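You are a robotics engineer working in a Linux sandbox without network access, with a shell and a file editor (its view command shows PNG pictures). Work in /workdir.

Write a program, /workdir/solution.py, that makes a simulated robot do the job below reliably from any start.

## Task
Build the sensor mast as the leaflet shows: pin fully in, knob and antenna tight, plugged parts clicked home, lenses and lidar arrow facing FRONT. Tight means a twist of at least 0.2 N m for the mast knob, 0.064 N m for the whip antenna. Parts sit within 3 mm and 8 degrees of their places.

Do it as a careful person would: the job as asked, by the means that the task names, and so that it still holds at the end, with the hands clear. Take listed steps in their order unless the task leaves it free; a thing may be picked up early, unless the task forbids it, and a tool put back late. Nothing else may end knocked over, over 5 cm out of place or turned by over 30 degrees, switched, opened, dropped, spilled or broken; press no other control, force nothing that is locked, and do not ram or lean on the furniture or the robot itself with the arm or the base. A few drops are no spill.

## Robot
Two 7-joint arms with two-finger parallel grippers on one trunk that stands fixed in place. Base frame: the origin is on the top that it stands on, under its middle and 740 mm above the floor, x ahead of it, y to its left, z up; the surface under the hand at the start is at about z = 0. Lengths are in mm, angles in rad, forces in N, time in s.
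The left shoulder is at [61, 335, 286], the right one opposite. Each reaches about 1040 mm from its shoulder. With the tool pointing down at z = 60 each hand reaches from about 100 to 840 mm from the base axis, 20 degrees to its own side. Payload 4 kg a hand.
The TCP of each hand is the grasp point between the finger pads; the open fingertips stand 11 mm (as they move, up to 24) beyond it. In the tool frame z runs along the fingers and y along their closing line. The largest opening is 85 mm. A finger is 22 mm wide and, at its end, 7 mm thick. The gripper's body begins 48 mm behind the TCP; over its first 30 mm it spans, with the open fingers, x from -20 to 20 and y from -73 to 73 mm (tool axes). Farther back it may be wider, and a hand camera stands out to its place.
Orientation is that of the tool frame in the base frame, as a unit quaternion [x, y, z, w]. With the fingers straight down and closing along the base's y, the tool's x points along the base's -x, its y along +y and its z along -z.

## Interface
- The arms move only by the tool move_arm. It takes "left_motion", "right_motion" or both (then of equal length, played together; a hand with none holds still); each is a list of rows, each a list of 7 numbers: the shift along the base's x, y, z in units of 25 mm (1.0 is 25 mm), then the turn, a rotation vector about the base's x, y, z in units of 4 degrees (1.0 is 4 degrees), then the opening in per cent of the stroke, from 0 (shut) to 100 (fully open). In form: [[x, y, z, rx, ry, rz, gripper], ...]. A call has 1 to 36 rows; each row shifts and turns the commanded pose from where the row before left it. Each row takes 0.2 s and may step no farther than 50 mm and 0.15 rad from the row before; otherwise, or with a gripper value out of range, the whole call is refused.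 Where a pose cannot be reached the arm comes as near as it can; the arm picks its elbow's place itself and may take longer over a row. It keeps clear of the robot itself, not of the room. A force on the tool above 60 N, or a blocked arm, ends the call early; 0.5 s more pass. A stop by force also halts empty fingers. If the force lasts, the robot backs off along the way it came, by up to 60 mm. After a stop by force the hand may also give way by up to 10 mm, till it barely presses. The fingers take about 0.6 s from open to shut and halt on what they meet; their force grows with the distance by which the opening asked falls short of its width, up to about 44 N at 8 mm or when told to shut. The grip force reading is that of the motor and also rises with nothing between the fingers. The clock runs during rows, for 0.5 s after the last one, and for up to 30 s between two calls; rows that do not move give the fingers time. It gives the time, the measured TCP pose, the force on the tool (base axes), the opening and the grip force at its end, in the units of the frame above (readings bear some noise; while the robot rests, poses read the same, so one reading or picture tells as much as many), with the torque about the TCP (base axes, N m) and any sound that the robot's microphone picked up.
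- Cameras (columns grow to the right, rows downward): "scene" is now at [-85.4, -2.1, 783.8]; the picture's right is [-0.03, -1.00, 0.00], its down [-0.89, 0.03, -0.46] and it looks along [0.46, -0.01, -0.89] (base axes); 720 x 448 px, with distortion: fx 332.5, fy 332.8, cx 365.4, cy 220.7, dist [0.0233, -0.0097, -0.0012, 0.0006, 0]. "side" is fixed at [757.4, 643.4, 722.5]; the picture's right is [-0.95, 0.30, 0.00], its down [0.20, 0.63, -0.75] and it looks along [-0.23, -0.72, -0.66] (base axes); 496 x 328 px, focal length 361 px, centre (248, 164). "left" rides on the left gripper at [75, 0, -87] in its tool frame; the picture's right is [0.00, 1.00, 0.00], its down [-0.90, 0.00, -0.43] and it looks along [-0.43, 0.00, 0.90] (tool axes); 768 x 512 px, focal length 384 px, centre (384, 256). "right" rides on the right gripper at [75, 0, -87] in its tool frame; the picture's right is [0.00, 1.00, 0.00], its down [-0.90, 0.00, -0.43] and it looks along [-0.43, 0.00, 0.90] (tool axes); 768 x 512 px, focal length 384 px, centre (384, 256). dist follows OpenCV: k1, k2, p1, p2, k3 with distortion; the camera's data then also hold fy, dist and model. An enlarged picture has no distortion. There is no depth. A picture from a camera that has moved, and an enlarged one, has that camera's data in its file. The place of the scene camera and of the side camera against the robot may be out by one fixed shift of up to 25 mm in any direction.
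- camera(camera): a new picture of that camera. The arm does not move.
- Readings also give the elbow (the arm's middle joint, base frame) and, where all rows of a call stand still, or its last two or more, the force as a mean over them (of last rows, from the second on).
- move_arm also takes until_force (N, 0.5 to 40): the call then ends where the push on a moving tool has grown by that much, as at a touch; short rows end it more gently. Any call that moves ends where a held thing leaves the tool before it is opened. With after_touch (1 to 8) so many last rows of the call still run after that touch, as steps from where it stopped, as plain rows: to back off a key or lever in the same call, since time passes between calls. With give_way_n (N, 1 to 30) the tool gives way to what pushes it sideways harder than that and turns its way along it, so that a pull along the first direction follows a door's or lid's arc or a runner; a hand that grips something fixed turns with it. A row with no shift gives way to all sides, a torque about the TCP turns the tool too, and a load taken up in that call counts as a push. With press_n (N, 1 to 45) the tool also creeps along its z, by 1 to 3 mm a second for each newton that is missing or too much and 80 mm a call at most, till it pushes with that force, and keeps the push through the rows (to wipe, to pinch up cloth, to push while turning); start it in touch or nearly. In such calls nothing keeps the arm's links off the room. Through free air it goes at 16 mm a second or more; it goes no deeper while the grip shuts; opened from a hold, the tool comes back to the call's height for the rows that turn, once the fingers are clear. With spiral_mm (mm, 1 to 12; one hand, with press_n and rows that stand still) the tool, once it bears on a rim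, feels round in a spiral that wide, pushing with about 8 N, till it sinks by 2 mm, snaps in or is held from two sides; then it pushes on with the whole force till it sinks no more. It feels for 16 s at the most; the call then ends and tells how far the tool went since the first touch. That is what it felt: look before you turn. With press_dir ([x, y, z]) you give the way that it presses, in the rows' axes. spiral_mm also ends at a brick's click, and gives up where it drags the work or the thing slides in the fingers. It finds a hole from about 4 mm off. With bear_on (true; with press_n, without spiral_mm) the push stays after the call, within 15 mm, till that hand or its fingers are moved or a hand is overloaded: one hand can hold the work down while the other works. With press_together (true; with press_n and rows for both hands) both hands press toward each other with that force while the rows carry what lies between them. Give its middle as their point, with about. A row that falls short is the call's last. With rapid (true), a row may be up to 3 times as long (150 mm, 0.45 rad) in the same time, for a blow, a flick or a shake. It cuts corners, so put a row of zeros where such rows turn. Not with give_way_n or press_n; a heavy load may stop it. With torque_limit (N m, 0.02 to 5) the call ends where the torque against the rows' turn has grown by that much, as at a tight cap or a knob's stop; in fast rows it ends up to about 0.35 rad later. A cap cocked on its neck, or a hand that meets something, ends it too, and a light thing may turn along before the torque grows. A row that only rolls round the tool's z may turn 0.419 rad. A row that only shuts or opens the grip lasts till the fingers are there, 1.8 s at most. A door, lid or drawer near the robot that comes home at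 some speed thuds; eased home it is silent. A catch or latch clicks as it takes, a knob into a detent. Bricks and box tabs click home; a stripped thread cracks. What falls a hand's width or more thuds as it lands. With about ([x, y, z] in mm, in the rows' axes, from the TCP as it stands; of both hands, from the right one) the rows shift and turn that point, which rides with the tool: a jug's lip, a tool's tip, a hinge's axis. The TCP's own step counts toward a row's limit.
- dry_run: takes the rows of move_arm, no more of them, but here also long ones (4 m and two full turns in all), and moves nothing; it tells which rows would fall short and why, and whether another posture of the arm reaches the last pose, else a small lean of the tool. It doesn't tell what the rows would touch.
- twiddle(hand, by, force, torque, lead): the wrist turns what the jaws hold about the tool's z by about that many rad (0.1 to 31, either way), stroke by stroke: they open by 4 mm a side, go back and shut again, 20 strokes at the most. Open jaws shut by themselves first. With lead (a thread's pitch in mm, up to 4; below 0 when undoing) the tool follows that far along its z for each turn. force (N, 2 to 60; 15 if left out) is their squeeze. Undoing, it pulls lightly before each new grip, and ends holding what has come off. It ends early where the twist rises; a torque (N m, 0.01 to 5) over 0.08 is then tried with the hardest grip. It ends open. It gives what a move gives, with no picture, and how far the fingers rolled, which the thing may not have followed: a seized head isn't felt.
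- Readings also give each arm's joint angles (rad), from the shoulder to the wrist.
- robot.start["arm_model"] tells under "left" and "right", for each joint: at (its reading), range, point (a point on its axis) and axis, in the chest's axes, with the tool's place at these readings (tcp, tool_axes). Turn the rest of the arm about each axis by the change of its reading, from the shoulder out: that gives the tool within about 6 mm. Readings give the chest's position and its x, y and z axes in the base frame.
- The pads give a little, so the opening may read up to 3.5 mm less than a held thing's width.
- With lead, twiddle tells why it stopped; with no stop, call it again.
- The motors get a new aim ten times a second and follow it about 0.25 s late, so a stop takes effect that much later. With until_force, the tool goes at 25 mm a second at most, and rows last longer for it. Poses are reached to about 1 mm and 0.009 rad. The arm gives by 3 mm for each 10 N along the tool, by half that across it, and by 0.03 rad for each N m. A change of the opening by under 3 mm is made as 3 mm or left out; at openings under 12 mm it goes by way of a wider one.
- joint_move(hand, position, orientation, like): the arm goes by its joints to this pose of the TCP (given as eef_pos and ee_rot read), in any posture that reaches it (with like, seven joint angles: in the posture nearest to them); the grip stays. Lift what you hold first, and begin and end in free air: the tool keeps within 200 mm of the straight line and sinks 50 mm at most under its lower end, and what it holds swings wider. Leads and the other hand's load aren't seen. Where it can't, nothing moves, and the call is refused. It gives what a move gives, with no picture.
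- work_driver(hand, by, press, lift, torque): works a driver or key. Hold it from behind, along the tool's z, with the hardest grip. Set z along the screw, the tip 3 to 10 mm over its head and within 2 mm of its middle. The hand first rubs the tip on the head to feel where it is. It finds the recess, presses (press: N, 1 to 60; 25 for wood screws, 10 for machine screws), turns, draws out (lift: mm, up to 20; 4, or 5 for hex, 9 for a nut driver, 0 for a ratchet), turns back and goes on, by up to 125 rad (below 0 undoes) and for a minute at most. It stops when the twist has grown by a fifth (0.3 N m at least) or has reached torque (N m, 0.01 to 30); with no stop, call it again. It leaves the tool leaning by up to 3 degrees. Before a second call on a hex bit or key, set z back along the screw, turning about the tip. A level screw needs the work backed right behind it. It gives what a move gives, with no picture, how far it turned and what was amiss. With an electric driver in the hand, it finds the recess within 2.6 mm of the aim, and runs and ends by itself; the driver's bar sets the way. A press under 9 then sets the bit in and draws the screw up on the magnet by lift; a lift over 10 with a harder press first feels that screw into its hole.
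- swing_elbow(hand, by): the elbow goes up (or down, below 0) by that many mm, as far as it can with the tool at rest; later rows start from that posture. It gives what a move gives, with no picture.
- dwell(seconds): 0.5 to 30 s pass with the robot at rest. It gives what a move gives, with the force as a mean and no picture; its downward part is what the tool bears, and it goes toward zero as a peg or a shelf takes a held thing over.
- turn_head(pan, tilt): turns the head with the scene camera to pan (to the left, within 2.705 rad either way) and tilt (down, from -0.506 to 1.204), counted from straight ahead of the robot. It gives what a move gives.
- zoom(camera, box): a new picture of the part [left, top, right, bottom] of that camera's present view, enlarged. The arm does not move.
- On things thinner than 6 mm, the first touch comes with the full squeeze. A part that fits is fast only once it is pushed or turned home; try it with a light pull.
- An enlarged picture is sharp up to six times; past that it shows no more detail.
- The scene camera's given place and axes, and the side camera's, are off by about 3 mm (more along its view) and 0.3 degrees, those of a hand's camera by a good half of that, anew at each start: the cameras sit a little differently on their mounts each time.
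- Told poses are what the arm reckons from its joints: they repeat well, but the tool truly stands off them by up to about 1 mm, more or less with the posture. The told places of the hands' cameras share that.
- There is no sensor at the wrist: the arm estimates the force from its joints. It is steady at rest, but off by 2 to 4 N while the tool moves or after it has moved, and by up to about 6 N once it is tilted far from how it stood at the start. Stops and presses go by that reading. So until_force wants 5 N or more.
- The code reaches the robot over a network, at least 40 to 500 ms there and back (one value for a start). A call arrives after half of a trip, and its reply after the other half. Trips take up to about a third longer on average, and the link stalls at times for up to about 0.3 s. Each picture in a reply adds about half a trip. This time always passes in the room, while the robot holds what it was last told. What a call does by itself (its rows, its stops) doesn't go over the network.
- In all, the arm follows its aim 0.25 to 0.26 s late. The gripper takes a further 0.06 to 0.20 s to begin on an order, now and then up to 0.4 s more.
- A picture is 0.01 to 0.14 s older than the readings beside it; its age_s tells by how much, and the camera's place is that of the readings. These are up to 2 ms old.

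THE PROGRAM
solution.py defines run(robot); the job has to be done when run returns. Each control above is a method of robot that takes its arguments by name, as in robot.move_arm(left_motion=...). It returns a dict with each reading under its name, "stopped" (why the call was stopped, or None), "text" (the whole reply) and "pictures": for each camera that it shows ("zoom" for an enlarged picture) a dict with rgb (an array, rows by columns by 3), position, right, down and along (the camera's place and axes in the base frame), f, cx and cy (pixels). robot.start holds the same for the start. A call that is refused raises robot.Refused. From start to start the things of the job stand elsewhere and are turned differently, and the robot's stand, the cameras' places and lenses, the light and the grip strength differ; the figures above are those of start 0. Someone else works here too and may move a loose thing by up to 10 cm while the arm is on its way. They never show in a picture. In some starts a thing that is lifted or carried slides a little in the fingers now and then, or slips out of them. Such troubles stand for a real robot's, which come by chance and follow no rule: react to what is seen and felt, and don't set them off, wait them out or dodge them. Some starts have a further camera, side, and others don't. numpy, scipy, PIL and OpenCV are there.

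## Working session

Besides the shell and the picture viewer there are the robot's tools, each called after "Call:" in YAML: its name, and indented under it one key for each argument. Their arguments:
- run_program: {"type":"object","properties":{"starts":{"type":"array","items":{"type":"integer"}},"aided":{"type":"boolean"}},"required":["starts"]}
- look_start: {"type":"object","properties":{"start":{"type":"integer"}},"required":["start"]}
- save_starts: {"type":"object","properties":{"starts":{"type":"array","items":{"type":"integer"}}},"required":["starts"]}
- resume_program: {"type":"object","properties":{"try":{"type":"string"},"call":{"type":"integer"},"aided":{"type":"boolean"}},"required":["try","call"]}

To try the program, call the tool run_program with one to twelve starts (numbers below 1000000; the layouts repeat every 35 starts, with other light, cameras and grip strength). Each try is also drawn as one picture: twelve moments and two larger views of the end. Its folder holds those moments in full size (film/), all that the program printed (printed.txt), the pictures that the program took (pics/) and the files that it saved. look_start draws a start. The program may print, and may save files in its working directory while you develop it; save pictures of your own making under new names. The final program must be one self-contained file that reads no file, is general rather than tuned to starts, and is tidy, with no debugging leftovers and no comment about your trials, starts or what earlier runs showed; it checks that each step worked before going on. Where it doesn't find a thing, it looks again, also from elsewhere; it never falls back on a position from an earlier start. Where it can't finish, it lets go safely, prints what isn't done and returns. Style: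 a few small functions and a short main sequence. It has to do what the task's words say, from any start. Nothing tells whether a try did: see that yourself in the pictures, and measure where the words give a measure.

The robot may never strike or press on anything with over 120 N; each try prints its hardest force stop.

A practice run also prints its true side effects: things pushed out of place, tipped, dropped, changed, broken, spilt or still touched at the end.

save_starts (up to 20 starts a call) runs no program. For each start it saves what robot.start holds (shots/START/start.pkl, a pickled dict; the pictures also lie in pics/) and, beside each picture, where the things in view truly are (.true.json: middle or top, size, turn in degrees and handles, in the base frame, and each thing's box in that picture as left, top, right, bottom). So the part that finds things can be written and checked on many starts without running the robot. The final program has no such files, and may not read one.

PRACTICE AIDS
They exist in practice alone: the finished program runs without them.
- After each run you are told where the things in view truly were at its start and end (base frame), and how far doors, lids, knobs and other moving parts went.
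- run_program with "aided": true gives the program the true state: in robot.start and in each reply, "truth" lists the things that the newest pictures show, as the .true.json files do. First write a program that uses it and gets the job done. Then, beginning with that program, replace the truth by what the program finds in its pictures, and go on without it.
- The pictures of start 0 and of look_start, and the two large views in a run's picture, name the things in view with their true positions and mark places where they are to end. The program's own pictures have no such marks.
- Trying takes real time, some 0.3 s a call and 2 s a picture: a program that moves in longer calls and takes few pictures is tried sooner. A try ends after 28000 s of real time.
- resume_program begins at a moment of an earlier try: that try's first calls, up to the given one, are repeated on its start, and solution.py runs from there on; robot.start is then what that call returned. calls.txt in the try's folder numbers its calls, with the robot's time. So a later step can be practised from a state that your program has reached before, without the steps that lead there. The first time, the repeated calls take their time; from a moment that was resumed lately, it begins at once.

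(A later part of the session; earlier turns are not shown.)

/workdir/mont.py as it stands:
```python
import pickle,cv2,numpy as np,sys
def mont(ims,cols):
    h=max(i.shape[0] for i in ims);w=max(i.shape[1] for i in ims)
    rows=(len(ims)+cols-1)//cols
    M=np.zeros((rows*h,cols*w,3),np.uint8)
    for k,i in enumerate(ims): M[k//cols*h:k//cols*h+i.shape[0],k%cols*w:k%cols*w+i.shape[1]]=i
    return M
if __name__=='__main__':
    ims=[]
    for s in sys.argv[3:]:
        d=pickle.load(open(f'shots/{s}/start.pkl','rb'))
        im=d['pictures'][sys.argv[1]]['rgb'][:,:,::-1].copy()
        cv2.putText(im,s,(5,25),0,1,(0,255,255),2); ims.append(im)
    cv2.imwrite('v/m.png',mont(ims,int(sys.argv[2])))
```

```bash
cd /workdir && cat src/a_geom.py src/b_shape.py src/c_kit.py
```

```text
"""Builds the sensor mast: finds each part with the hand cameras, plans a grip and fits it."""
import itertools
from dataclasses import dataclass
from functools import cached_property, lru_cache

import cv2
import numpy as np
from scipy.spatial import ConvexHull
from scipy.spatial.transform import Rotation

# ------------------------------------------------------------------ poses (4 x 4, mm)

X, Y, Z = np.eye(3)
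DEG = np.pi / 180


def pose(rotation=np.eye(3), position=(0, 0, 0)):
    out = np.zeros(np.broadcast_shapes(np.shape(rotation)[:-2], np.shape(position)[:-1]) + (4, 4))
    out[..., :3, :3], out[..., :3, 3], out[..., 3, 3] = rotation, position, 1
    return out


def shift(vector):
    return pose(position=vector)


def over(x, y, z=0):
    return shift([x, y, z])


def turn(axis, degrees):
    return pose(Rotation.from_rotvec(np.multiply.outer(np.multiply(degrees, DEG), axis)).as_matrix())


def inverse(a):
    return np.linalg.inv(a)


def carry(a, points):
    return points @ np.swapaxes(a[..., :3, :3], -1, -2) + a[..., None, :3, 3]


def place(a):
    return a[..., :3, 3]


def length(vectors):
    return np.sqrt(np.sum(np.square(vectors), axis=-1))


def unit(vectors):
    return vectors / np.maximum(length(vectors), 1e-9)[..., None]


def between(points, low, high):
    inside = (points > low) & (points < high)
    return inside[..., 0] & inside[..., 1] & inside[..., -1]


def gap(a, b):
    """The shift and the turn, in base axes, that lead from pose a to pose b."""
    spin = b[..., :3, :3] @ np.swapaxes(a[..., :3, :3], -1, -2)
    spin = Rotation.from_matrix(spin.reshape(-1, 3, 3)).as_rotvec().reshape(spin.shape[:-1])
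    return np.concatenate([place(b) - place(a), spin], axis=-1)


def nudge(a, step):
    """Pose a after a shift and a turn about its own origin, both in base axes."""
    step = np.asarray(step, float)
    return pose(Rotation.from_rotvec(step[..., 3:]).as_matrix() @ a[..., :3, :3], place(a) + step[..., :3])


# ------------------------------------------------------------------ shapes

def ring(z, half_x, half_y=None, radius=0):
    """The outline of a rounded rectangle at height z, or of a circle where one size is given."""
    steps = np.linspace(0, 90, 7 if half_y is None else 5 if radius else 1)
    if half_y is None:
        half_y = radius = half_x
    angles = np.add.outer([0, 90, 180, 270], steps).ravel() * DEG
    corners = np.repeat([[1, 1], [-1, 1], [-1, -1], [1, -1]], len(steps), 0) * [half_x - radius, half_y - radius]
    return np.c_[corners + radius * np.c_[np.cos(angles), np.sin(angles)], np.full(len(angles), z)]


def solid(paint, *rings, at=np.eye(4)):
    """A convex piece that spans the given rings."""
    return paint, ConvexHull(carry(at, np.vstack([ring(*sizes) for sizes in rings])))


def prism(paint, low, high, *sizes, at=np.eye(4)):
    return solid(paint, (low, *sizes), (high, *sizes), at=at)


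def mouth(at, chamfer, *sizes):
    """The rims of a chamfered hole, as edges: start, end and the normals on their two sides."""
    outer, inner = ring(0, *np.add(sizes, chamfer)), ring(-chamfer, *sizes)
    slope = unit(np.cross(Z, unit(np.roll(outer, -1, 0) - outer)) + Z)
    rims = [(outer, slope * 0 + Z), (inner, slope)][:2 if chamfer else 1]
    return np.vstack([np.stack([carry(at, rim), carry(at, np.roll(rim, -1, 0)), *[normal @ at[:3, :3].T] * 2], 1)
                      for rim, normal in rims])


def hull_edges(hull):
    face, corner = np.nonzero(hull.neighbors > np.arange(hull.nsimplex)[:, None])
    ends = [hull.points[hull.simplices[face, (corner + k) % 3]] for k in (1, 2)]
    edges = np.stack([*ends, hull.equations[face, :3], hull.equations[hull.neighbors[face, corner], :3]], 1)
    return edges[length(edges[:, 2] - edges[:, 3]) > 0.01]


def edge_samples(edges, spacing):
    """Points spread evenly along edges, each with its edge's direction and two normals."""
    run = np.r_[0, np.cumsum(length(edges[:, 1] - edges[:, 0]))]
    where = np.interp(np.arange(0.1, run[-1], spacing), run, np.arange(len(run)))
    start, end, left, right = np.swapaxes(edges[where.astype(int)], 0, 1)
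    return np.stack([start + (end - start) * (where % 1)[:, None], unit(end - start), left, right], 1)


def hull_skin(hull, spacing):
    """Points spread evenly over a convex piece, with their normals."""
    a, b, c = np.swapaxes(hull.points[hull.simplices], 0, 1)
    area = np.cumsum(length(np.cross(b - a, c - a))) / 2
    index = np.arange(max(4, int(area[-1] / spacing ** 2))) + 0.5
    face = np.searchsorted(area, index / len(index) * area[-1])
    u, v = np.sqrt(index * 0.7549 % 1)[:, None], (index * 0.5698 % 1)[:, None]
    return a[face] * (1 - u) + b[face] * u * (1 - v) + c[face] * u * v, hull.equations[face, :3]


class Shape:
    """Convex pieces and hole mouths, with sample points on their skin and along their edges."""

    def __init__(self, solids, mouths=(), spacing=2.5):
        self.pieces = [(np.unique(hull.equations.round(5), axis=0), hull.min_bound, hull.max_bound)
                       for _, hull in solids]
        self.corners = np.vstack([hull.points for _, hull in solids])
        self.middle = (self.corners.min(0) + self.corners.max(0)) / 2
        self.radius = length(self.corners - self.middle).max()
        self.spacing = spacing

        skins = [hull_skin(hull, spacing) for _, hull in solids]
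        paints = np.concatenate([[paint] * len(points) for (paint, _), (points, _) in zip(solids, skins)])
        points, normals = (np.vstack(column) for column in zip(*skins))
        outside = self.distance(points + 0.05 * normals) > 0
        self.skin, self.normals, self.paints = points[outside], normals[outside], paints[outside]

        creases = edge_samples(np.vstack([hull_edges(hull) for _, hull in solids]), spacing / 2)
        self.edges = np.vstack([creases[self.distance(creases[:, 0]) > -0.05]]
                               + [edge_samples(rims, spacing / 3) for rims in mouths])
        self.sunk = np.maximum(0, -self.distance(self.edges[:, 0]))

    def distance(self, points, within=40):
        """About how far points lie outside the shape: negative inside it, and `within` at the most."""
        out = np.full(len(points), float(within))
        index = np.flatnonzero(between(points, self.corners.min(0) - within, self.corners.max(0) + within))
        points = points[index]
        for faces, low, high in self.pieces:
            near = between(points, low - within, high + within)
            if near.any():
                by_faces = (faces[:, :3] @ points[near].T + faces[:, 3:]).max(0)
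                by_box = length(points[near] - np.clip(points[near], low, high))
                by_both = np.where(by_box > 0, np.maximum(by_faces, by_box), by_faces)
                out[index[near]] = np.minimum(out[index[near]], by_both)
        return out

    def hides(self, eye, points):
        """Which points the shape hides from the eye; a piece never hides what lies within it."""
        hidden = np.zeros(len(points), bool)
        for faces, _, _ in self.pieces:
            here, there = faces[:, :3] @ points.T + faces[:, 3:] + 0.03, faces[:, :3] @ eye[:, None] + faces[:, 3:]
            crossing = here / (here - there + 1e-12)
            enters = np.where(here > 0, np.where(there < 0, crossing, 2), 0).max(0)
            leaves = np.where((here <= 0) & (there > 0), crossing, 1).min(0)
            hidden |= (enters > 0) & (enters < leaves)
        return hidden

    def edges_seen(self, eye):
        """Points and directions of the outline, the creases and the rims that an eye sees."""
        points, along, left, right = np.swapaxes(self.edges, 0, 1)
        sight = unit(eye - points)
        a, b, bend = np.sum(sight * left, 1), np.sum(sight * right, 1), np.sum(left * right, 1)
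        seen = np.flatnonzero((a * b < 0) | (np.maximum(a, b) > 0.15) & ((bend < 0.8) | (bend > 0.99999)))
        seen = seen[~self.hides(eye, points[seen] + 1.5 * self.sunk[seen, None] * left[seen])]
        return points[seen], along[seen]

    def skin_seen(self, eye):
        """The area that each skin point shows to an eye."""
        area = np.maximum(0, np.sum(unit(eye - self.skin) * self.normals, 1)) * self.spacing ** 2
        area[area > 0] *= ~self.hides(eye, self.skin[area > 0])
        return area


# ------------------------------------------------------------------ the kit and the gripper
# Each part has its origin where it seats, z up and its front toward -y. The kit's origin lies on
# the table under the middle of the foot.

BOARD_PAINT, MAT, WOOD, BLACK, GREY, WHITE, STEEL, BRASS, YELLOW, ORANGE, RED, GREEN, BLUE, GLASS = range(14)
BOARD_TOP, FOOT_TOP, SOCKET_TOP = 11, 23, 61


def facing(y, z):
    return over(0, y, z) @ turn(X, 90)


def peg(paint, *sizes, at=np.eye(4)):
    return solid(paint, (0, *sizes), (-5.3, *sizes), (-7, *np.subtract(sizes, 1.2)), at=at)


def rails(x, y, half_length, apart):
    return [prism(WOOD, BOARD_TOP, 20, half_length, 4.5, at=over(x, y + side)) for side in (-apart, apart)]


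BOARD = Shape([prism(BOARD_PAINT, 0, BOARD_TOP, 360, 160, 12, at=over(0, -5))], spacing=24)
RESTS = Shape([rail for x in (-310, -225, 225, 310) for rail in rails(x, -100, 15, 9.5)]
              + rails(190, -15, 15, 10.5) + rails(290, 85, 15, 12.5) + rails(175, 80, 23, 10.5)
              + [prism(WOOD, BOARD_TOP, 25, 4.5, 45, at=over(x, 78)) for x in (-298, -178)]
              + [prism(WOOD, BOARD_TOP, 29, 16, 4, at=over(120, -75)),
                 prism(WOOD, BOARD_TOP, 19, 15, 4, at=over(120, -116)),
                 prism(WOOD, BOARD_TOP, 21, 22, 22, at=over(-135, -100))], spacing=6)
FOOT = Shape([prism(GREY, BOARD_TOP, FOOT_TOP, 70, 60, 12), prism(GREY, FOOT_TOP, SOCKET_TOP, 18.7, 18.7),
              prism(WHITE, FOOT_TOP, FOOT_TOP + 0.1, 18, 7, at=over(36, -34))],
             [mouth(over(0, 0, SOCKET_TOP), 2, 12.7, 12.7), mouth(facing(-18.7, 39), 1.5, 3.4)], 4)
LEAFLET = Shape([solid(WHITE, (0, 210, 96.5), (1, 210, 96.5)),
                 (WHITE, ConvexHull([[x, y, z] for x in (-210, 210)
                                     for y, z in ((-96.5, 0), (-93, 0), (38, 265), (41, 265))]))], spacing=16)
MAST = Shape([solid(STEEL, (0, 11.5, 11.5), (1.5, 12.5, 12.5), (80.5, 12.5, 12.5), (82, 11.5, 11.5)),
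              solid(STEEL, (82, 3.9), (108.5, 3.9), (110, 3))],
             [mouth(turn(Z, side) @ facing(-12.5, 16), 1, 3.3) for side in (0, 180)], 3.5)
PIN = Shape([prism(RED, 0, 20, 8.4), solid(STEEL, (0, 2.9), (-39, 2.9), (-43, 1.5))], spacing=2)
DECK = Shape([prism(WHITE, -8, 0, 106, 60, 12, at=over(0, 12)), prism(WHITE, 0, 12, 16), prism(GREY, -18, -8, 18, 18),
              prism(BRASS, 0, 3, 6, at=over(88, 52)), prism(STEEL, 3, 11.5, 2.9, at=over(88, 52))],
             [mouth(over(x, y), 1, *sizes) for x, y, *sizes in (
                 (-82, -29, 10.2, 4.2), (82, -29, 10.2, 4.2), (-40, -31, 5.2, 4.2), (40, -31, 5.2, 4.2),
                 (-74, 40, 7.2, 7.2), (52, 28, 5.2), (-14, 45, 4.2), (14, 45, 2.7))]
             + [mouth(over(0, 0, 12), 1, 4.3)], 6)
KNOB = Shape([prism(BRASS, 0, 11, 8.5), prism(BLUE, 11, 24, 14.3)], [mouth(over(0, 0, 24), 0, 4.2)], 2.2)
ANTENNA = Shape([prism(BRASS, 0, 12, 8.2), solid(BLACK, (12, 8.2), (36, 8.2), (42, 4.3)),
                 solid(BLACK, (42, 4.3), (70, 3.4), (72, 2))])
LIDAR = Shape([prism(GREY, 0, 17, 23.9), prism(BLACK, 17, 38, 22.4), solid(GREY, (38, 23.1), (42, 23.1), (43, 17)),
               peg(STEEL, 4, at=over(-14, 0)), peg(STEEL, 2.5, at=over(14, 0)),
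               (WHITE, ConvexHull([[x, y, z] for x, y in ((-9, 5), (9, 5), (0, -16)) for z in (43, 43.1)]))],
              spacing=3.2)
BEACON = Shape([peg(BLACK, 4.9), prism(BLACK, 0, 12, 11.2),
                solid(ORANGE, (12, 10.9), (31, 10.9), (37, 8.8), (41, 4.5))], spacing=2.2)
RECEIVER = Shape([peg(BLACK, 7, 7), prism(GREEN, 0, 15, 20.9, 20.9, 9), prism(GREEN, 15, 19, 16.9, 16.9, 9)],
                 spacing=3)
LAMP = Shape([peg(BLACK, 5, 4), prism(YELLOW, 0, 29, 11, 10, 3), prism(STEEL, 0, 5, 8.8, at=facing(-10, 16.3))],
             spacing=2.2)
CAMERA = Shape([peg(BLACK, 10, 4), prism(BLACK, 0, 35, 18, 13, 4), prism(BLACK, 0, 12, 10, at=facing(-13, 19.5)),
                prism(STEEL, 7.5, 9, 10.7, at=facing(-13, 19.5)), prism(GLASS, 12, 12.1, 7.6, at=facing(-13, 19.5))],
               spacing=2.8)


@dataclass(eq=False)
class Kind:
    """A kind of part: how it is spotted, gripped and set down."""
    name: str
    shape: Shape
    marks: tuple  # the paints by which it is spotted
    blot: float  # the radius of the patch that they show
    twins: int  # how many turns about its z look the same and fit the same
    pinches: list  # middle, closing line and width of each place where it can be held
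    stands: bool = True  # whether it can be left upright on the bare board
    homes: tuple = ()  # its rests on the board

    @cached_property
    def heart(self):
        return self.shape.skin[np.isin(self.shape.paints, self.marks)].mean(0)

    @cached_property
    def turns(self):
        return turn(Z, np.arange(self.twins) * 360 / self.twins)


def all_round(z, width):
    return [(z * Z, spin[:3, 0], width) for spin in turn(Z, np.arange(0, 180, 15))]


ROUND = 24
KINDS = {kind.name: kind for kind in (
    Kind("deck", DECK, (WHITE,), 58, 1, all_round(6, 32)),
    Kind("pin", PIN, (RED,), 9, ROUND, [(12 * Z, X, 17)], False),
    Kind("knob", KNOB, (BLUE,), 13, ROUND, [(17 * Z, X, 29)]),
    Kind("beacon", BEACON, (ORANGE,), 12, ROUND, [(20 * Z, X, 22)], False, ((190, -15),)),
    Kind("receiver", RECEIVER, (GREEN,), 20, 4, [(8 * Z, X, 42)]),
    Kind("lamp", LAMP, (YELLOW,), 12, 1, [(16 * Z, X, 22), (16 * Z - 2.5 * Y, Y, 25), (11 * Z, Z, 36)], False,
         ((-225, -100), (225, -100))),
    Kind("lidar", LIDAR, (GREY, BLACK), 24, 1, all_round(29, 46.5)),
    Kind("camera", CAMERA, (BLACK,), 17, 1, [(19 * Z, X, 36), (19.5 * Z - 5.7 * Y, Y, 38.5), (14 * Z, Z, 42)]),
    Kind("antenna", ANTENNA, (BLACK,), 8, ROUND, [(25 * Z, X, 16.5)]),
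    Kind("mast", MAST, (STEEL,), 12, 2, [(68 * Z, X, 25), (68 * Z, Y, 25)]))}

FULL_OPENING = 85.2
TRUNK = Shape([prism(GREY, 0, 345, 55, at=over(60, y)) for y in (-330, 330)]
              + [prism(GREY, 0, 850, 75, 55, at=over(-75, 0))], spacing=80)
MOUNT = pose(np.transpose([[0, 1, 0], [-0.9028, 0, -0.4301], [-0.4301, 0, 0.9028]]), [75, 0, -87.2])
PALM = Shape([solid(BLACK, (-49, 20, 22), (-80, 20, 42), (-100, 20, 40)), prism(BLACK, -170, -100, 39),
              prism(BLACK, -120, -83, 13, 17, at=over(-43, 0)), prism(BLACK, -115, -82, 28, 13, at=over(69, 0)),
              prism(BLACK, -170, -135, 22, 46, at=over(57, 0))], spacing=14)


def tip(opening):
    """How far the fingertips stand beyond the TCP."""
    return np.sqrt(57 ** 2 - (opening / 2 - 5.5) ** 2) - 32.3


def pads(opening):
    outline = [*ring(0, 10.85, 18.65, 5)[:10, :2], (-10.85, -18.65), (10.85, -18.65)]
    return [(BLACK, ConvexHull([[x, side * (opening / 2 + y), z + tip(opening) - 18.6] for x, z in outline
                                for y in layer])) for side in (-1, 1) for layer in ((0, 1.4), (1.4, 6.5))]


@lru_cache(64)
def fingers(opening):
    """The pads, their backs and the links that carry them."""
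    y, z = opening / 2, tip(opening)
    plates = ((8, [(y + 6, z - 6), (y + 13.5, z - 8), (y + 13.5, z - 40), (y + 6, z - 40)]),
              (14, [(y + 2, z - 38), (y + 30, z - 44), (64 + y / 7, -62 - y * 0.65), (30, -85), (y + 2, z - 50)]),
              (19.5, [(y * 0.7, z - 58), (y * 0.7 + 16, z - 58), (22, -83), (5, -83)]))
    return Shape(pads(opening) + [(BLACK, ConvexHull([[x, side * a, b] for x in (-half, half) for a, b in outline]))
                                  for half, outline in plates for side in (-1, 1)], spacing=11)
```

```bash
cd /workdir && cat src/d_chain.py src/e_fit.py src/g_hand.py dev_collect.py lib.py
```

```text
# ------------------------------------------------------------------ arm kinematics

class Chain:
    """Forward and inverse kinematics of one arm, for many postures at once."""

    SWIVELS = np.array([0, -0.35, 0.35, -0.75, 0.75])

    def __init__(self, model, chest):
        self.low, self.high = np.transpose(model["range"])
        self.points = carry(chest, np.array(model["point"]))
        self.axes = unit(np.array(model["axis"]) @ chest[:3, :3].T)
        self.tool = chest @ pose(Rotation.from_matrix(np.transpose(model["tool_axes"])).as_matrix(), model["tcp"])
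        self.tool, self.points, self.axes = (a[0] for a in self.forward(-np.array([model["at"]])))
        self.signs = np.sign(self.axes.sum(axis=1))

    def forward(self, angles):
        """Tool poses, joint places and joint axes."""
        at = np.tile(np.eye(4), (len(angles), 1, 1))
        points, axes = [], []
        for point, axis, angle in zip(self.points, self.axes, angles.T):
            points.append(at[:, :3, :3] @ point + place(at))
            axes.append(at[:, :3, :3] @ axis)
            spin = Rotation.from_rotvec(np.outer(angle, axis)).as_matrix()
            at = at @ pose(spin, point - spin @ point)
        return at @ self.tool, np.stack(points, 1), np.stack(axes, 1)

    def solve(self, targets, angles, rounds=8):
        """The postures nearest to the given ones, and which of them reach their targets."""
        scale = np.array([1, 1, 1, 300, 300, 300.0])
        for _ in range(rounds):
            tool, points, axes = self.forward(angles)
            miss = gap(tool, targets) * scale
            jac = np.concatenate([np.cross(axes, place(tool)[:, None] - points), axes], axis=2) * scale
            step = jac @ np.linalg.solve(np.swapaxes(jac, 1, 2) @ jac + 60 * np.eye(6), miss[..., None])
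            angles = angles + np.clip(step[..., 0], -0.3, 0.3)
        return angles, (length(miss) < 1) & (self.slack(angles) > 0.06)

    def slack(self, angles):
        return np.minimum(angles - self.low, self.high - angles).min(axis=-1)

    def postures(self, targets):
        """Elbow-up postures for the targets, and the number of the target that each reaches."""
        shoulder, elbow, wrist = self.points[[1, 3, 5], 2]
        upper, fore = elbow - shoulder, wrist - elbow
        which, swivel, flip = (a.ravel() for a in np.meshgrid(range(len(targets)), self.SWIVELS, [0, 1]))
        goal = targets[which]
        reach = place(goal) - goal[:, :3, 2] * (self.tool[2, 3] - wrist) - [*self.points[0, :2], shoulder]
        span = np.clip(length(reach), 200, upper + fore - 2)
        bend = np.arccos((span ** 2 - upper ** 2 - fore ** 2) / (2 * upper * fore))
        lean = np.arccos(unit(reach)[:, 2]) - np.arcsin(fore * np.sin(bend) / span)
        arm = (Rotation.from_rotvec(unit(reach) * swivel[:, None])
               * Rotation.from_euler("ZY", np.c_[np.arctan2(reach[:, 1], reach[:, 0]), lean]))
        hand = ((arm * Rotation.from_rotvec(np.outer(bend, Y))).inv()
                * Rotation.from_matrix(goal[:, :3, :3] @ self.tool[:3, :3].T))
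        first, last = arm.as_euler("ZYZ"), hand.as_euler("ZYZ")
        for three, other in ((first, np.abs(first[:, 2]) > 2), (last, flip == 1)):
            three[other] = three[other] * [1, -1, 1] - np.pi * np.sign(three[other]) * [1, 0, 1]
        angles, good = self.solve(goal, np.c_[first, bend, last] * self.signs)
        return angles[good], which[good]

    def strain(self, angles):
        """How awkward postures are: near a joint's end, stretched, straight in the wrist, low in the elbow."""
        elbow = self.forward(angles)[1][:, 3, 2]
        return (4 * np.maximum(0, 0.45 - self.slack(angles)) + 2 * np.maximum(0, 0.75 - angles[:, 3])
                + 3 * np.maximum(0, 0.4 - np.abs(angles[:, 5])) + np.maximum(0, 620 - elbow) / 300)


# ------------------------------------------------------------------ fitting shapes to pictures

# Each paint as normal spreads of log(red / green), log(green / blue) and log(green): means, then widths.
PAINTS = {
    BOARD_PAINT: [(0.21, 0.31, 4.9, 0.045, 0.055, 0.25), (0.24, 0.35, 4.2, 0.06, 0.07, 0.45)],
    MAT: [(-0.25, 0.28, 5.0, 0.06, 0.06, 0.25), (-0.27, 0.33, 4.3, 0.07, 0.08, 0.45)],
    WOOD: [(0.24, 0.42, 5.1, 0.06, 0.08, 0.3)],
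    BLACK: [(0.06, 0.08, 3.9, 0.07, 0.07, 0.4)],
    GREY: [(0.04, 0.06, 4.6, 0.05, 0.07, 0.4)],
    WHITE: [(0.03, 0.09, 5.35, 0.04, 0.06, 0.2)],
    STEEL: [(0.06, 0.12, 5.1, 0.06, 0.08, 0.35)],
    BRASS: [(0.38, 0.95, 4.5, 0.12, 0.3, 0.45)],
    YELLOW: [(0.28, 1.5, 4.9, 0.1, 0.45, 0.45), (0.04, 0.6, 5.55, 0.06, 0.45, 0.08)],
    ORANGE: [(0.68, 1.2, 4.8, 0.14, 0.35, 0.4)],
    RED: [(1.25, 0.1, 4.1, 0.3, 0.12, 0.45)],
    GREEN: [(-0.7, 0.62, 4.7, 0.2, 0.15, 0.45)],
    BLUE: [(-0.42, -0.42, 4.5, 0.13, 0.15, 0.5)],
    GLASS: [(-0.3, -0.55, 4.0, 0.13, 0.15, 0.4)]}


class View:
    """A picture, the pose of its camera and the things (shape, pose) that may stand in its way."""

    def __init__(self, picture, camera, screens=()):
        self.rgb, self.focal = picture["rgb"], picture["f"]
        self.centre = np.array([picture["cx"], picture["cy"]]) - 0.5
        self.camera, self.screens = camera, list(screens)
        self.logs = cv2.GaussianBlur(np.log(self.rgb + np.float32(12)), (0, 0), 1.1)

    @cached_property
    def slopes(self):
        across, down = (cv2.Sobel(self.logs, -1, *order) / 8 for order in ((1, 0), (0, 1)))
        return np.dstack([(across * across).sum(2), (across * down).sum(2), (down * down).sum(2)])

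    @cached_property
    def likeness(self):
        """For each paint and every second pixel: from -1 (looks like the table) to 1 (looks like that paint)."""
        red, green, blue = np.moveaxis(self.logs[::2, ::2], 2, 0)
        colour = np.stack([red - green, green - blue, green])
        chance = np.array([np.mean([np.exp(-0.5 * np.square((colour - spread[:3]) / spread[3:]).sum(0))
                                    / spread[3:].prod() for spread in np.float32(PAINTS[paint])[..., None, None]], 0)
                           for paint in sorted(PAINTS)])
        rest = np.tensordot([0.5, 0.35, 0.15], chance[:3], 1) + 0.01 * chance[3:].max(0) + 0.02
        return np.float32(np.clip(np.log(chance / rest + 1e-9) / 3, -1, 1))

    def looks_like(self, paints, points):
        column, row = np.moveaxis((self.project(points) / 2 + 0.5).astype(int), -1, 0)
        _, rows, columns = self.likeness.shape
        return self.likeness[paints, np.clip(row, 0, rows - 1), np.clip(column, 0, columns - 1)]

    def project(self, points):
        local = (points - place(self.camera)) @ self.camera[:3, :3]
        return local[..., :2] / np.maximum(local[..., 2:], 1) * self.focal + self.centre

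    def scale(self, point):
        """Pixels for each mm at a point."""
        return self.focal / max((point - place(self.camera)) @ self.camera[:3, 2], 30)

    def sees(self, points):
        seen = between(self.project(points), 3, np.array(self.rgb.shape[1::-1]) - 4)
        for shape, at in self.screens:
            back = inverse(at)
            eye, local = place(back @ self.camera), carry(back, points)
            near = seen & (length(np.cross(unit(local - eye), shape.middle - eye)) < shape.radius)
            if near.any():
                seen[near] = ~shape.hides(eye, local[near])
        return seen


def sample(image, pixels):
    return cv2.remap(image, pixels.astype(np.float32), None, cv2.INTER_LINEAR)


def edge_pull(shape, at, view, reach):
    """How the picture's edges within about `reach` mm pull on a shape: the normal equations for a
    step of its pose, and how well each of its visible edge points is matched."""
    points, along = shape.edges_seen(place(inverse(at) @ view.camera))
    points, along = carry(at, points), along @ at[:3, :3].T
    seen = view.sees(points)
    if seen.sum() < 8:
        return np.zeros((6, 6)), np.zeros(6), np.zeros(1)
    points, along, scale = points[seen], along[seen], view.scale(points[seen].mean(0))
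    pixels = view.project(points)
    normal = unit(view.project(points + 0.1 * along) - pixels)[:, ::-1] * [1, -1]
    spread = max(reach * scale, 1.0)
    offsets = np.arange(-int(2.5 * spread) - 2, int(2.5 * spread) + 3)
    xx, xy, yy = np.moveaxis(sample(view.slopes, pixels[:, None] + normal[:, None] * offsets[:, None]), 2, 0)
    energy = xx * normal[:, :1] ** 2 + 2 * xy * normal[:, :1] * normal[:, 1:] + yy * normal[:, 1:] ** 2
    slope = np.sqrt(np.maximum(4 * energy - 3 * (xx + yy), 0))
    before, peak, after = slope[:, :-2], slope[:, 1:-1], slope[:, 2:]
    where = offsets[1:-1] + np.clip((after - before) / np.maximum(4 * peak - 2 * before - 2 * after, 1e-9), -1, 1)
    weight = ((peak > before) & (peak >= after)) * peak ** 3 / (peak ** 3 + 0.022 ** 3)
    weight = weight * np.exp(-0.5 * (where / spread) ** 2)
    total = weight.sum(1)
    miss = (weight * where).sum(1) / (total + 1e-9) / scale
    pull = np.stack([np.sum((view.project(points + 0.1 * axis) - pixels) * normal, 1) for axis in (X, Y, Z)], 1)
    jac = np.c_[pull, np.cross(points - place(at), pull)] * 10 / scale
    trust = total / (total + 0.15) / (0.3 + reach) ** 2
    return jac.T @ (jac * trust[:, None]), jac.T @ (trust * miss), weight.max(1)


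def adjust(shape, at, views, links, doubt, reach):
    """Finds unknowns of the given doubt that bring the shape onto the edges of all views; each view's
    link turns the unknowns into a step of the pose. Gives them and the share of edges that match."""
    unknowns, prior = np.zeros(len(doubt)), np.diag(1 / np.square(doubt))
    for now in [*np.geomspace(reach, 0.25, int(4 * np.log2(reach / 0.25)) + 2), 0.25]:
        pulls = [edge_pull(shape, nudge(at, link @ unknowns), view, now) for view, link in zip(views, links)]
        matrix = prior + sum(link.T @ pull[0] @ link for pull, link in zip(pulls, links))
        vector = sum(link.T @ pull[1] for pull, link in zip(pulls, links)) - prior @ unknowns
        unknowns += np.linalg.solve(matrix, vector)
    return unknowns, np.concatenate([pull[2] for pull in pulls]).mean()


def fit(shape, at, views, reach=2.0, doubt=(5, 5, 5, 0.2, 0.2, 0.2), axes=np.eye(3)):
    """Refines a pose whose doubt is given along `axes`; each further view may itself be a little off."""
    spare = np.eye(3 * len(views))[:, 3:]
    links = [np.c_[np.kron(np.eye(2), axes), np.eye(6, 3) @ spare[3 * k:3 * k + 3]] for k in range(len(views))]
    unknowns, match = adjust(shape, at, views, links, np.r_[doubt, [0.4] * spare.shape[1]], reach)
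    return nudge(at, np.mean(links, 0) @ unknowns), match


# ------------------------------------------------------------------ the robot's hands

class Trouble(Exception):
    """A step did not go as planned."""


def clearance(obstacles, points, within=30):
    """How far points (any array of them) lie from the table and the obstacles."""
    flat = points.reshape(-1, 3)
    out, low, high = np.minimum(flat[:, 2], within), flat.min(0), flat.max(0)
    for shape, at in obstacles:
        middle = carry(at, shape.middle[None])
        if length(middle - np.clip(middle, low, high))[0] < shape.radius + within:
            out = np.minimum(out, shape.distance(carry(inverse(at), flat), within))
    return out.reshape(points.shape[:-1])


@lru_cache(64)
def gripper_points(opening):
    """Points on the gripper, and the extra room that each of them wants."""
    y, z = opening / 2, tip(opening)
    ends = [(x, side * (y + out), z - back - abs(x) ** 4 / 9000) for x in np.linspace(-10.5, 10.5, 5)
            for side in (-1, 1) for out in (0, 6.5) for back in (0, 6, 14, 24)]
    points = np.vstack([ends, fingers(opening).corners[-64:], fingers(opening).skin[::2], PALM.skin[::2],
                        PALM.corners[::2]])
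    return points, np.clip((z - 20 - points[:, 2]) / 8, 0, 8)


class Hand:
    """One arm with its gripper and camera."""

    def __init__(self, robot, name, readings):
        self.robot, self.name, self.readings = robot, name, readings
        chest = pose(np.transpose(readings["chest axes"]), readings["chest position"])
        self.chain = Chain(readings["arm_model"][name], chest)
        self.shoulder = self.chain.points[1]
        self.mount = MOUNT
        self.opening = FULL_OPENING
        self.load = None  # the kind of part that it holds, and the part's pose in the tool

    def read(self, what):
        return np.array(self.readings[f"{self.name}_{what}"], float)

    @property
    def tool(self):
        return pose(Rotation.from_quat(self.read("ee_rot")).as_matrix(), self.read("eef_pos"))

    @property
    def angles(self):
        return self.read("joint angles")

    @property
    def width(self):
        return float(self.read("grip_width"))

    def body(self, angles=None):
        """The arm and gripper as obstacles."""
        tool, joints, _ = (a[0] for a in self.chain.forward(np.array([self.angles if angles is None else angles])))
        ball = 58 * unit(np.array([way for way in itertools.product((-1, 0, 1), repeat=3) if any(way)], float))
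        links = [(WHITE, ConvexHull(np.vstack([joints[a] + ball, joints[b] + ball])))
                 for a, b in ((1, 3), (3, 5), (5, 6))]
        return [(Shape(links, spacing=150), np.eye(4)), (PALM, tool), (fingers(round(self.width)), tool)]

    def arm_room(self, obstacles, angles):
        joints = self.chain.forward(angles)[1]
        spine = np.concatenate([np.linspace(joints[:, a], joints[:, b], count, axis=1)
                                for a, b, count in ((2, 3, 5), (3, 5, 8), (5, 6, 5))], axis=1)
        return (clearance(obstacles, spine, 90) - np.r_[[56] * 14, 50, 44, 40, 40]).min(1)

    def room(self, obstacles, angles):
        """How near the arm, its gripper and its load come to anything in each posture."""
        points, extra = gripper_points(round(self.width))
        if self.load:
            kind, held = self.load
            skin = carry(held, kind.shape.skin[::len(kind.shape.skin) // 100])
            points, extra = np.vstack([points, skin]), np.r_[extra, np.zeros(len(skin))]
        hand_room = (clearance(obstacles, carry(self.chain.forward(angles)[0], points)) - extra).min(1)
        return np.minimum(hand_room, self.arm_room(obstacles, angles))

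    def call(self, control, **arguments):
        reply = getattr(self.robot, control)(**arguments)
        self.readings.update(reply)
        if self.load and ("left the tool" in (reply["stopped"] or "") or self.width < 5):
            name, self.load = self.load[0].name, None
            raise Trouble(f"the {name} slipped out of the fingers")
        return reply

    def glide(self, step, stride=25, rest=0, **options):
        """Shifts (and turns) the tool straight by `step`, `stride` mm a row, then stands for `rest` rows."""
        step = np.r_[step, 0, 0, 0][:6]
        count = min(36 - rest, int(np.ceil(max(length(step[:3]) / stride, length(step[3:]) / 0.12, 1))))
        percent = float(np.clip(100 * self.opening / FULL_OPENING, 0, 100))
        row = (step / count / np.repeat([25, 4 * DEG], 3)).tolist()
        rows = [row + [percent]] * count + [[0] * 6 + [percent]] * rest
        return self.call("move_arm", **{f"{self.name}_motion": rows}, **options)

    def grip(self, opening):
        self.opening = opening
        return self.glide(np.zeros(3))

    def swing(self, angles):
        """Goes to a posture by the joints; a refused move is made in halves, a short one as a glide."""
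        tool = self.chain.forward(angles[None])[0][0]
        try:
            reply = self.call("joint_move", hand=self.name, position=place(tool).tolist(), like=angles.tolist(),
                              orientation=Rotation.from_matrix(tool[:3, :3]).as_quat().tolist())
        except self.robot.Refused:
            if np.abs(angles - self.angles).max() > 0.4 and length(gap(self.tool, tool) / [40, 40, 40, .2, .2, .2]) > 1:
                self.swing((self.angles + angles) / 2)
                return self.swing(angles)
            reply = self.glide(gap(self.tool, tool))
        if reply["stopped"]:
            raise Trouble(reply["stopped"])

    def look(self, screens=(), point=None, size=None):
        """A view from the hand's camera: all of it, or `size` mm around a point."""
        if point is None:
            picture = self.robot.camera(camera=self.name)["pictures"][self.name]
        else:
            whole = self.robot.start["pictures"][self.name]
            frame = np.array(whole["rgb"].shape[1::-1], float)
            *across, depth = place(inverse(self.tool @ self.mount) @ shift(point))
            half = frame / 2 * np.clip(size * whole["f"] / depth / frame[1], 1 / 6, 0.98)
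            middle = np.array(across) * whole["f"] / depth + [whole["cx"], whole["cy"]]
            middle = np.clip(middle, half + 1, frame - half - 1)
            box = np.r_[middle - half, middle + half].tolist()
            picture = self.robot.zoom(camera=self.name, box=box)["pictures"]["zoom"]
        axes = Rotation.from_matrix(np.transpose([picture[axis] for axis in ("right", "down", "along")])).as_matrix()
        tool = pose(axes @ MOUNT[:3, :3].T, self.read("eef_pos"))
        return View(picture, tool @ self.mount, [(fingers(round(self.width)), tool), *screens])

    def calibrate(self, views):
        """Finds where the camera truly sits on the gripper, from how it sees the open pads."""
        shape = Shape(pads(self.width))
        own = [View({"rgb": view.rgb, "f": view.focal, "cx": view.centre[0] + 0.5, "cy": view.centre[1] + 0.5}, MOUNT)
               for view in views]
        fits = [fit(shape, guess, own, 1.5, (3, 3, 3, 1e-4, 1e-4, 1e-4))
                for guess in shift(2.5 * np.vstack([0 * X, np.eye(3), -np.eye(3)]))]
        mount = inverse(max(fits, key=lambda found: found[1])[0]) @ MOUNT
        for view in views:
            view.camera = view.camera @ inverse(self.mount) @ mount
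        self.mount = mount


def dense(postures):
    return np.vstack([np.linspace(a, b, int(np.abs((b - a) * [3, 3, 2, 2, 1, 1, 0.5]).max() / 0.07) + 2)
                      for a, b in zip(postures, postures[1:])])


def ways(hand, goal):
    """Lists of postures that lead to the goal, the lowest first; a load is kept over the straight line."""
    start = hand.angles
    here, there = place(hand.chain.forward(np.array([start, goal]))[0])
    if not hand.load:
        yield np.array([start, goal])
    legs = int(max(length(there - here) / 260, np.abs(goal - start)[:6].max() / 1.0)) + 1
    for lift in (0, 40, 90, 160, 260):
        for ends in ((), (0,), (1,), (0, 1)):
            share = np.sort(np.r_[np.arange(1, legs + (legs == 1 and lift > 0)) / max(legs, 2), ends])[:, None]
            middle = start + share * (goal - start)
            if len(share):
                tools = hand.chain.forward(middle)[0]
                tools[:, :3, 3] = here + share * (there - here)
                tools[:, 2, 3] = max(here[2], there[2]) + lift
                middle = np.clip(hand.chain.solve(tools, middle)[0], hand.chain.low + 0.1, hand.chain.high - 0.1)
            yield np.vstack([start, middle, goal])


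def route(hand, goal, obstacles):
    wanted = min(14, *(hand.room(obstacles, np.array([hand.angles, goal])) - 2))
    return next((way[1:] for way in ways(hand, goal) if hand.room(obstacles, dense(way)).min() > wanted), None)


def travel(hand, goal, obstacles):
    way = route(hand, goal, obstacles)
    if way is None:
        raise Trouble(f"no free way for the {hand.name} arm")
    for angles in way:
        if np.abs(angles - hand.angles).max() > 0.015:
            hand.swing(angles)


def viewpoints(hand, point, distance, sights, obstacles):
    """Free postures, the handiest first, from which the camera sees the point along one of the sights."""
    sights = np.array([sight for sight in sights
                       if clearance(obstacles, point - np.outer(np.arange(70, distance, 15), sight)).min() > 18])
    if not len(sights):
        return
    upright = [Rotation.align_vectors([sight], [[-0.42, 0, 0.91]])[0].as_matrix() for sight in sights]
    spins = np.array([turn(sight, np.arange(0, 360, 30))[:, :3, :3] @ base for sight, base in zip(sights, upright)])
    tools = pose(spins, point - distance * sights[:, None] - spins @ place(hand.mount)).reshape(-1, 4, 4)
    angles, _ = hand.chain.postures(tools)
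    if len(angles):
        angles = angles[np.argsort(hand.chain.strain(angles) + 0.7 * np.abs(angles - hand.angles).max(1))]
        for batch in np.array_split(angles, len(angles) // 40 + 1):
            yield from batch[hand.room(obstacles, batch) > 20]


def cone(*tilts):
    """Lines of sight that lean from straight down by the given angles, all round."""
    return np.array([(turn(Z, heading) @ turn(Y, tilt))[:3, :3] @ -Z
                     for tilt in tilts for heading in range(0, 360, 45 if tilt else 360)])


import pickle,time
def run(robot):
    rd=dict(robot.start); L,R=Hand(robot,'left',rd),Hand(robot,'right',rd); other={L:R,R:L}
    truth=list(robot.start['truth']); out=[]
    def snap(h,tag,*a):
        v=h.look((),*a); out.append((tag,h.name,dict(rgb=v.rgb,f=v.focal,cx=v.centre[0]+.5,cy=v.centre[1]+.5),v,h.angles,other[h].angles)); return v
    def go(h,p,d,s,obs):
        obs=obs+other[h].body()
        for q in itertools.islice(viewpoints(h,np.array(p,float),d,s,obs),4):
            try: travel(h,q,obs); return True
            except Trouble as e: print(e)
        print('no view',p)
    get=lambda n:[t for t in truth if t['name']==n][0]
    kit=over(*get('mast foot')['centre'][:2])@turn(Z,get('mast foot')['yaw']); leaf=over(*get('mast leaflet')['centre'][:2])@turn(Z,get('mast leaflet')['yaw'])
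    slab=[(Shape([prism(0,0,280,1500,1500)],spacing=900),np.eye(4)),(TRUNK,np.eye(4))]
    for h in(L,R): h.glide([0,0,400-h.tool[2,3]],40)
    for h,y in((R,-260),(L,230)):
        go(h,[500,y,0],540,cone(0,15),slab); h.calibrate([snap(h,'over')]); print(place(h.mount))
    def park(h):
        sg=np.sign(h.shoulder[1]); q,_=h.chain.postures(np.array([over(380,sg*570,430)@turn(Z,y)@turn(Y,180) for y in range(0,360,30)]))
        travel(h,q[np.argmin(h.chain.strain(q)+.3*np.abs(q-h.angles).max(1))],obs+other[h].body())
    obs=[(TRUNK,np.eye(4)),(LEAFLET,leaf),(BOARD,kit),(FOOT,kit),(MAST,kit@over(-135,-100,11)),(ANTENNA,kit@over(290,-10,11))]
    near=lambda p:min((L,R),key=lambda h:abs(length((p-h.shoulder)[:2])-430))
    for h in(L,R):
        park(other[h])
        for x,y in((330,-20),(120,40),(-120,40),(-330,-20)):
            p=place(kit@over(x,y))
            if near(p) is h and go(h,p,520,cone(0,15),slab): snap(h,'survey')
        p=place(kit@over(0,230,100))
        if near(place(kit)) is h and go(h,p,520,[kit[:3,:3]@unit(np.array([x,.55,-1])) for x in(-.3,0,.3)],slab): snap(h,'leaf')
        for i,t in enumerate(truth):
            if t['name'] in('duster','mast leaflet','mast kit board'): continue
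            p=np.array(t['centre'])
            if near(p) is not h: continue
            s=cone(22,32)
            for k in range(2):
                if go(h,p,330 if 'deck' in t['name'] else 260,s,obs):
                    v=snap(h,i,p,max(t['size'])+55); d=unit(p-place(v.camera)); s=s[s@d<np.cos(30*DEG)]
    pickle.dump((truth,[(a,b,c,v.camera,v.screens[0][1],q,q2) for a,b,c,v,q,q2 in out]),open('views.pkl','wb'))
    print(time.process_time())
import glob,os,pickle,json,sys,time
for _f in sorted(glob.glob('/workdir/src/*.py')): exec(compile(open(_f).read(),_f,'exec'))
from mont import mont
np.set_printoptions(precision=2,suppress=True,linewidth=200)
def draw(shape,at,v,size=384,zoom=.58):
    im=(255*(np.clip(v.rgb[:,:,::-1],0,255)/255)**.7).astype('u1').copy()
    p,_=shape.edges_seen(place(inverse(at)@v.camera)); p=carry(at,p); px=v.project(p[v.sees(p)])
    if len(px)<3: px=np.array([[0,0],[768,512.]])
    c=(px.min(0)+px.max(0))/2; r=(px.max(0)-px.min(0)).max()*zoom; k=size/2/r
    im=cv2.warpAffine(im,np.array([[k,0,size/2-k*c[0]],[0,k,size/2-k*c[1]]]),(size,size))
    for x,y in (px-c)*k+size/2: cv2.circle(im,(int(round(x)),int(round(y))),1,(255,0,255),-1)
    return im
```

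```bash
cd /workdir && cat src/*.py dev_collect.py > solution.py
```

```text
(no output)
```

Call:
run_program:
  starts: [0,7,8,10]
  aided: true

```text
start 0: the program ran to its end; ended at 87 s after 58 calls; force stops 0; side effects: none; picture: runs/006_start0/film.png
truly, at the start (base frame, mm): square mast middle [595.0, -235.0, 66.0], turned 90.0 degrees; lock pin middle [591.0, 20.0, 28.0], turned 90.0 degrees; sensor deck middle [417.0, -338.0, 30.0], turned 90.0 degrees; mast lidar middle [430.0, 44.0, 36.0], turned 172.0 degrees; mast knob middle [530.0, -235.0, 23.0], turned 90.0 degrees; whip antenna middle [505.0, 190.0, 47.0], turned 90.0 degrees; mast camera middle [626.0, -447.0, 26.0], turned 37.0 degrees; mast camera middle [427.0, 300.0, 20.0], turned 12.0 degrees; head lamp middle [639.0, -376.0, 22.0], turned -129.0 degrees; head lamp middle [595.0, 274.0, 14.0], turned 79.0 degrees; position receiver middle [557.0, 133.0, 24.0], turned 74.0 degrees; status beacon middle [629.0, 159.0, 22.0], turned 144.0 degrees; mast foot middle [495.0, -100.0, 36.0], turned 90.0 degrees; mast kit board middle [500.0, -100.0, 15.0], turned 90.0 degrees; mast leaflet middle [194.0, -12.0, 133.0], turned 100.0 degrees; duster middle [356.0, -589.0, 17.0], its own corners [[328.0, -622.0, 1.0], [293.0, -499.0, 4.0], [322.0, -499.0, 1.0], [461.0, -633.0, 2.0]], 33% lying open
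truly, at the end (base frame, mm): square mast middle [595.0, -235.0, 66.0], turned 90.0 degrees; lock pin middle [591.0, 20.0, 28.0], turned 90.0 degrees; sensor deck middle [417.0, -338.0, 30.0], turned 90.0 degrees; mast lidar middle [430.0, 44.0, 36.0], turned 172.0 degrees; mast knob middle [530.0, -235.0, 23.0], turned 90.0 degrees; whip antenna middle [505.0, 190.0, 47.0], turned 90.0 degrees; mast camera middle [626.0, -447.0, 26.0], turned 37.0 degrees; mast camera middle [427.0, 300.0, 20.0], turned 12.0 degrees; head lamp middle [639.0, -376.0, 22.0], turned -129.0 degrees; head lamp middle [595.0, 274.0, 14.0], turned 79.0 degrees; position receiver middle [557.0, 133.0, 24.0], turned 74.0 degrees; status beacon middle [629.0, 159.0, 22.0], turned 144.0 degrees; mast foot middle [495.0, -100.0, 36.0], turned 90.0 degrees; mast kit board middle [500.0, -100.0, 15.0], turned 90.0 degrees; mast leaflet middle [194.0, -12.0, 133.0], turned 100.0 degrees
no view [500, -260, 0]
[ 74.3980263    0.90840923 -89.28743709]
no view [500, 230, 0]
[ 78.71932326   2.30150215 -89.35422896]
no view [515. 230.   0.]
no view [455.  20.   0.]
no view [ 455. -220.    0.]
no view [ 515. -430.    0.]
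no view [ 265. -100.  100.]
3.745939578

start 7: the program ran to its end; ended at 79 s after 58 calls; force stops 0; side effects: none; picture: runs/006_start7/film.png
truly, at the start (base frame, mm): square mast middle [645.0, -285.0, 66.0], turned 90.0 degrees; lock pin middle [641.0, -30.0, 28.0], turned 90.0 degrees; sensor deck middle [467.0, -388.0, 30.0], turned 90.0 degrees; mast lidar middle [465.0, 25.0, 38.0], turned 90.0 degrees; mast knob middle [580.0, -285.0, 23.0], turned 90.0 degrees; whip antenna middle [555.0, 140.0, 47.0], turned 90.0 degrees; mast camera middle [662.0, -425.0, 32.0], turned 162.0 degrees; mast camera middle [642.0, 253.0, 18.0], turned -161.0 degrees; head lamp middle [666.0, -523.0, 15.0], turned -103.0 degrees; head lamp middle [569.0, 195.0, 22.0], turned 15.0 degrees; position receiver middle [499.0, 161.0, 24.0], turned 14.0 degrees; status beacon middle [719.0, 183.0, 18.0], turned -35.0 degrees; mast leaflet middle [254.0, -252.0, 133.0], turned 97.0 degrees; mast foot middle [545.0, -150.0, 36.0], turned 90.0 degrees; mast kit board middle [550.0, -150.0, 15.0], turned 90.0 degrees
truly, at the end (base frame, mm): square mast middle [645.0, -285.0, 66.0], turned 90.0 degrees; lock pin middle [641.0, -30.0, 28.0], turned 90.0 degrees; sensor deck middle [467.0, -388.0, 30.0], turned 90.0 degrees; mast lidar middle [465.0, 25.0, 38.0], turned 90.0 degrees; mast knob middle [580.0, -285.0, 23.0], turned 90.0 degrees; whip antenna middle [555.0, 140.0, 47.0], turned 90.0 degrees; mast camera middle [662.0, -425.0, 32.0], turned 162.0 degrees; mast camera middle [642.0, 253.0, 18.0], turned -161.0 degrees; head lamp middle [666.0, -523.0, 15.0], turned -103.0 degrees; head lamp middle [569.0, 195.0, 22.0], turned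 15.0 degrees; position receiver middle [499.0, 161.0, 24.0], turned 14.0 degrees; status beacon middle [719.0, 183.0, 18.0], turned -35.0 degrees; mast foot middle [545.0, -150.0, 36.0], turned 90.0 degrees; mast kit board middle [550.0, -150.0, 15.0], turned 90.0 degrees; mast leaflet middle [254.0, -252.0, 133.0], turned 97.0 degrees
no view [500, -260, 0]
[ 74.89982454   0.27144449 -87.29947333]
no view [500, 230, 0]
[ 73.79916302  -2.47517921 -85.60852352]
no view [565. 180.   0.]
no view [505. -30.   0.]
no view [ 505. -270.    0.]
no view [ 565. -480.    0.]
no view [ 315. -150.  100.]
3.711297296

start 8: the program ran to its end; ended at 94 s after 61 calls; force stops 0; side effects: none; picture: runs/006_start8/film.png
truly, at the start (base frame, mm): square mast middle [635.0, 295.0, 66.0], turned -180.0 degrees; lock pin middle [380.0, 291.0, 28.0], turned -180.0 degrees; sensor deck middle [738.0, 117.0, 30.0], turned -180.0 degrees; mast lidar middle [325.0, 115.0, 38.0], turned -180.0 degrees; mast knob middle [635.0, 230.0, 23.0], turned -180.0 degrees; whip antenna middle [210.0, 205.0, 47.0], turned -180.0 degrees; mast camera middle [754.0, 354.0, 32.0], turned 65.0 degrees; mast camera middle [107.0, 153.0, 21.0], turned 135.0 degrees; head lamp middle [860.0, 389.0, 18.0], turned 75.0 degrees; head lamp middle [334.0, 376.0, 15.0], turned 76.0 degrees; position receiver middle [201.0, 77.0, 24.0], turned -5.0 degrees; status beacon middle [168.0, 193.0, 22.0], turned 141.0 degrees; mast leaflet middle [427.0, -92.0, 133.0], turned 177.0 degrees; mast foot middle [500.0, 195.0, 36.0], turned -180.0 degrees; mast kit board middle [500.0, 200.0, 15.0], turned -180.0 degrees
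truly, at the end (base frame, mm): square mast middle [635.0, 295.0, 66.0], turned -180.0 degrees; lock pin middle [380.0, 291.0, 28.0], turned -180.0 degrees; sensor deck middle [738.0, 117.0, 30.0], turned -180.0 degrees; mast lidar middle [325.0, 115.0, 38.0], turned -180.0 degrees; mast knob middle [635.0, 230.0, 23.0], turned -180.0 degrees; whip antenna middle [210.0, 205.0, 47.0], turned -180.0 degrees; mast camera middle [754.0, 354.0, 32.0], turned 65.0 degrees; mast camera middle [107.0, 153.0, 21.0], turned 135.0 degrees; head lamp middle [860.0, 389.0, 18.0], turned 75.0 degrees; head lamp middle [334.0, 376.0, 15.0], turned 76.0 degrees; position receiver middle [201.0, 77.0, 24.0], turned -5.0 degrees; status beacon middle [168.0, 193.0, 22.0], turned 141.0 degrees; mast foot middle [500.0, 195.0, 36.0], turned -180.0 degrees; mast kit board middle [500.0, 200.0, 15.0], turned -180.0 degrees; mast leaflet middle [427.0, -92.0, 133.0], turned 177.0 degrees
no view [500, -260, 0]
[ 75.83279428   1.02645727 -89.56169408]
no view [500, 230, 0]
[ 75.14060139  -0.15598098 -88.280122  ]
no view [380. 155.   0.]
no view [620. 155.   0.]
no view [830. 215.   0.]
no view [500. -35. 100.]
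no view [170. 215.   0.]
4.433272026

start 10: the program ran to its end; ended at 80 s after 61 calls; force stops 0; side effects: none; picture: runs/006_start10/film.png
truly, at the start (base frame, mm): square mast middle [635.0, 295.0, 66.0], turned -180.0 degrees; lock pin middle [380.0, 290.0, 28.0], turned -180.0 degrees; sensor deck middle [784.0, 156.0, 29.0], turned -80.0 degrees; mast lidar middle [366.0, 129.0, 35.0], turned 103.0 degrees; mast knob middle [644.0, 244.0, 23.0], turned -167.0 degrees; whip antenna middle [210.0, 205.0, 47.0], turned -180.0 degrees; mast camera middle [895.0, 339.0, 15.0], turned 70.0 degrees; mast camera middle [297.0, 330.0, 32.0], turned 32.0 degrees; head lamp middle [785.0, 316.0, 22.0], turned -103.0 degrees; head lamp middle [229.0, 253.0, 22.0], turned 75.0 degrees; position receiver middle [114.0, 152.0, 13.0], turned 100.0 degrees; status beacon middle [151.0, 265.0, 22.0], turned 123.0 degrees; mast leaflet middle [558.0, -112.0, 133.0], turned 180.0 degrees; mast foot middle [500.0, 195.0, 36.0], turned -180.0 degrees; mast kit board middle [500.0, 200.0, 15.0], turned -180.0 degrees
truly, at the end (base frame, mm): square mast middle [635.0, 295.0, 66.0], turned -180.0 degrees; lock pin middle [380.0, 290.0, 28.0], turned -180.0 degrees; sensor deck middle [784.0, 156.0, 29.0], turned -80.0 degrees; mast lidar middle [366.0, 129.0, 35.0], turned 103.0 degrees; mast knob middle [644.0, 244.0, 23.0], turned -167.0 degrees; whip antenna middle [210.0, 205.0, 47.0], turned -180.0 degrees; mast camera middle [895.0, 339.0, 15.0], turned 70.0 degrees; mast camera middle [297.0, 330.0, 32.0], turned 32.0 degrees; head lamp middle [785.0, 316.0, 22.0], turned -103.0 degrees; head lamp middle [229.0, 253.0, 22.0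], turned 75.0 degrees; position receiver middle [114.0, 152.0, 13.0], turned 100.0 degrees; status beacon middle [151.0, 265.0, 22.0], turned 123.0 degrees; mast foot middle [500.0, 195.0, 36.0], turned -180.0 degrees; mast kit board middle [500.0, 200.0, 15.0], turned -180.0 degrees
no view [500, -260, 0]
[ 7.35370712e+01 -2.29655054e-02 -8.53301809e+01]
no view [500, 230, 0]
[ 75.40342369  -0.53816508 -86.76560036]
no view [380. 155.   0.]
no view [620. 155.   0.]
no view [830. 215.   0.]
no view [500. -35. 100.]
no view [170. 215.   0.]
3.677158065
```

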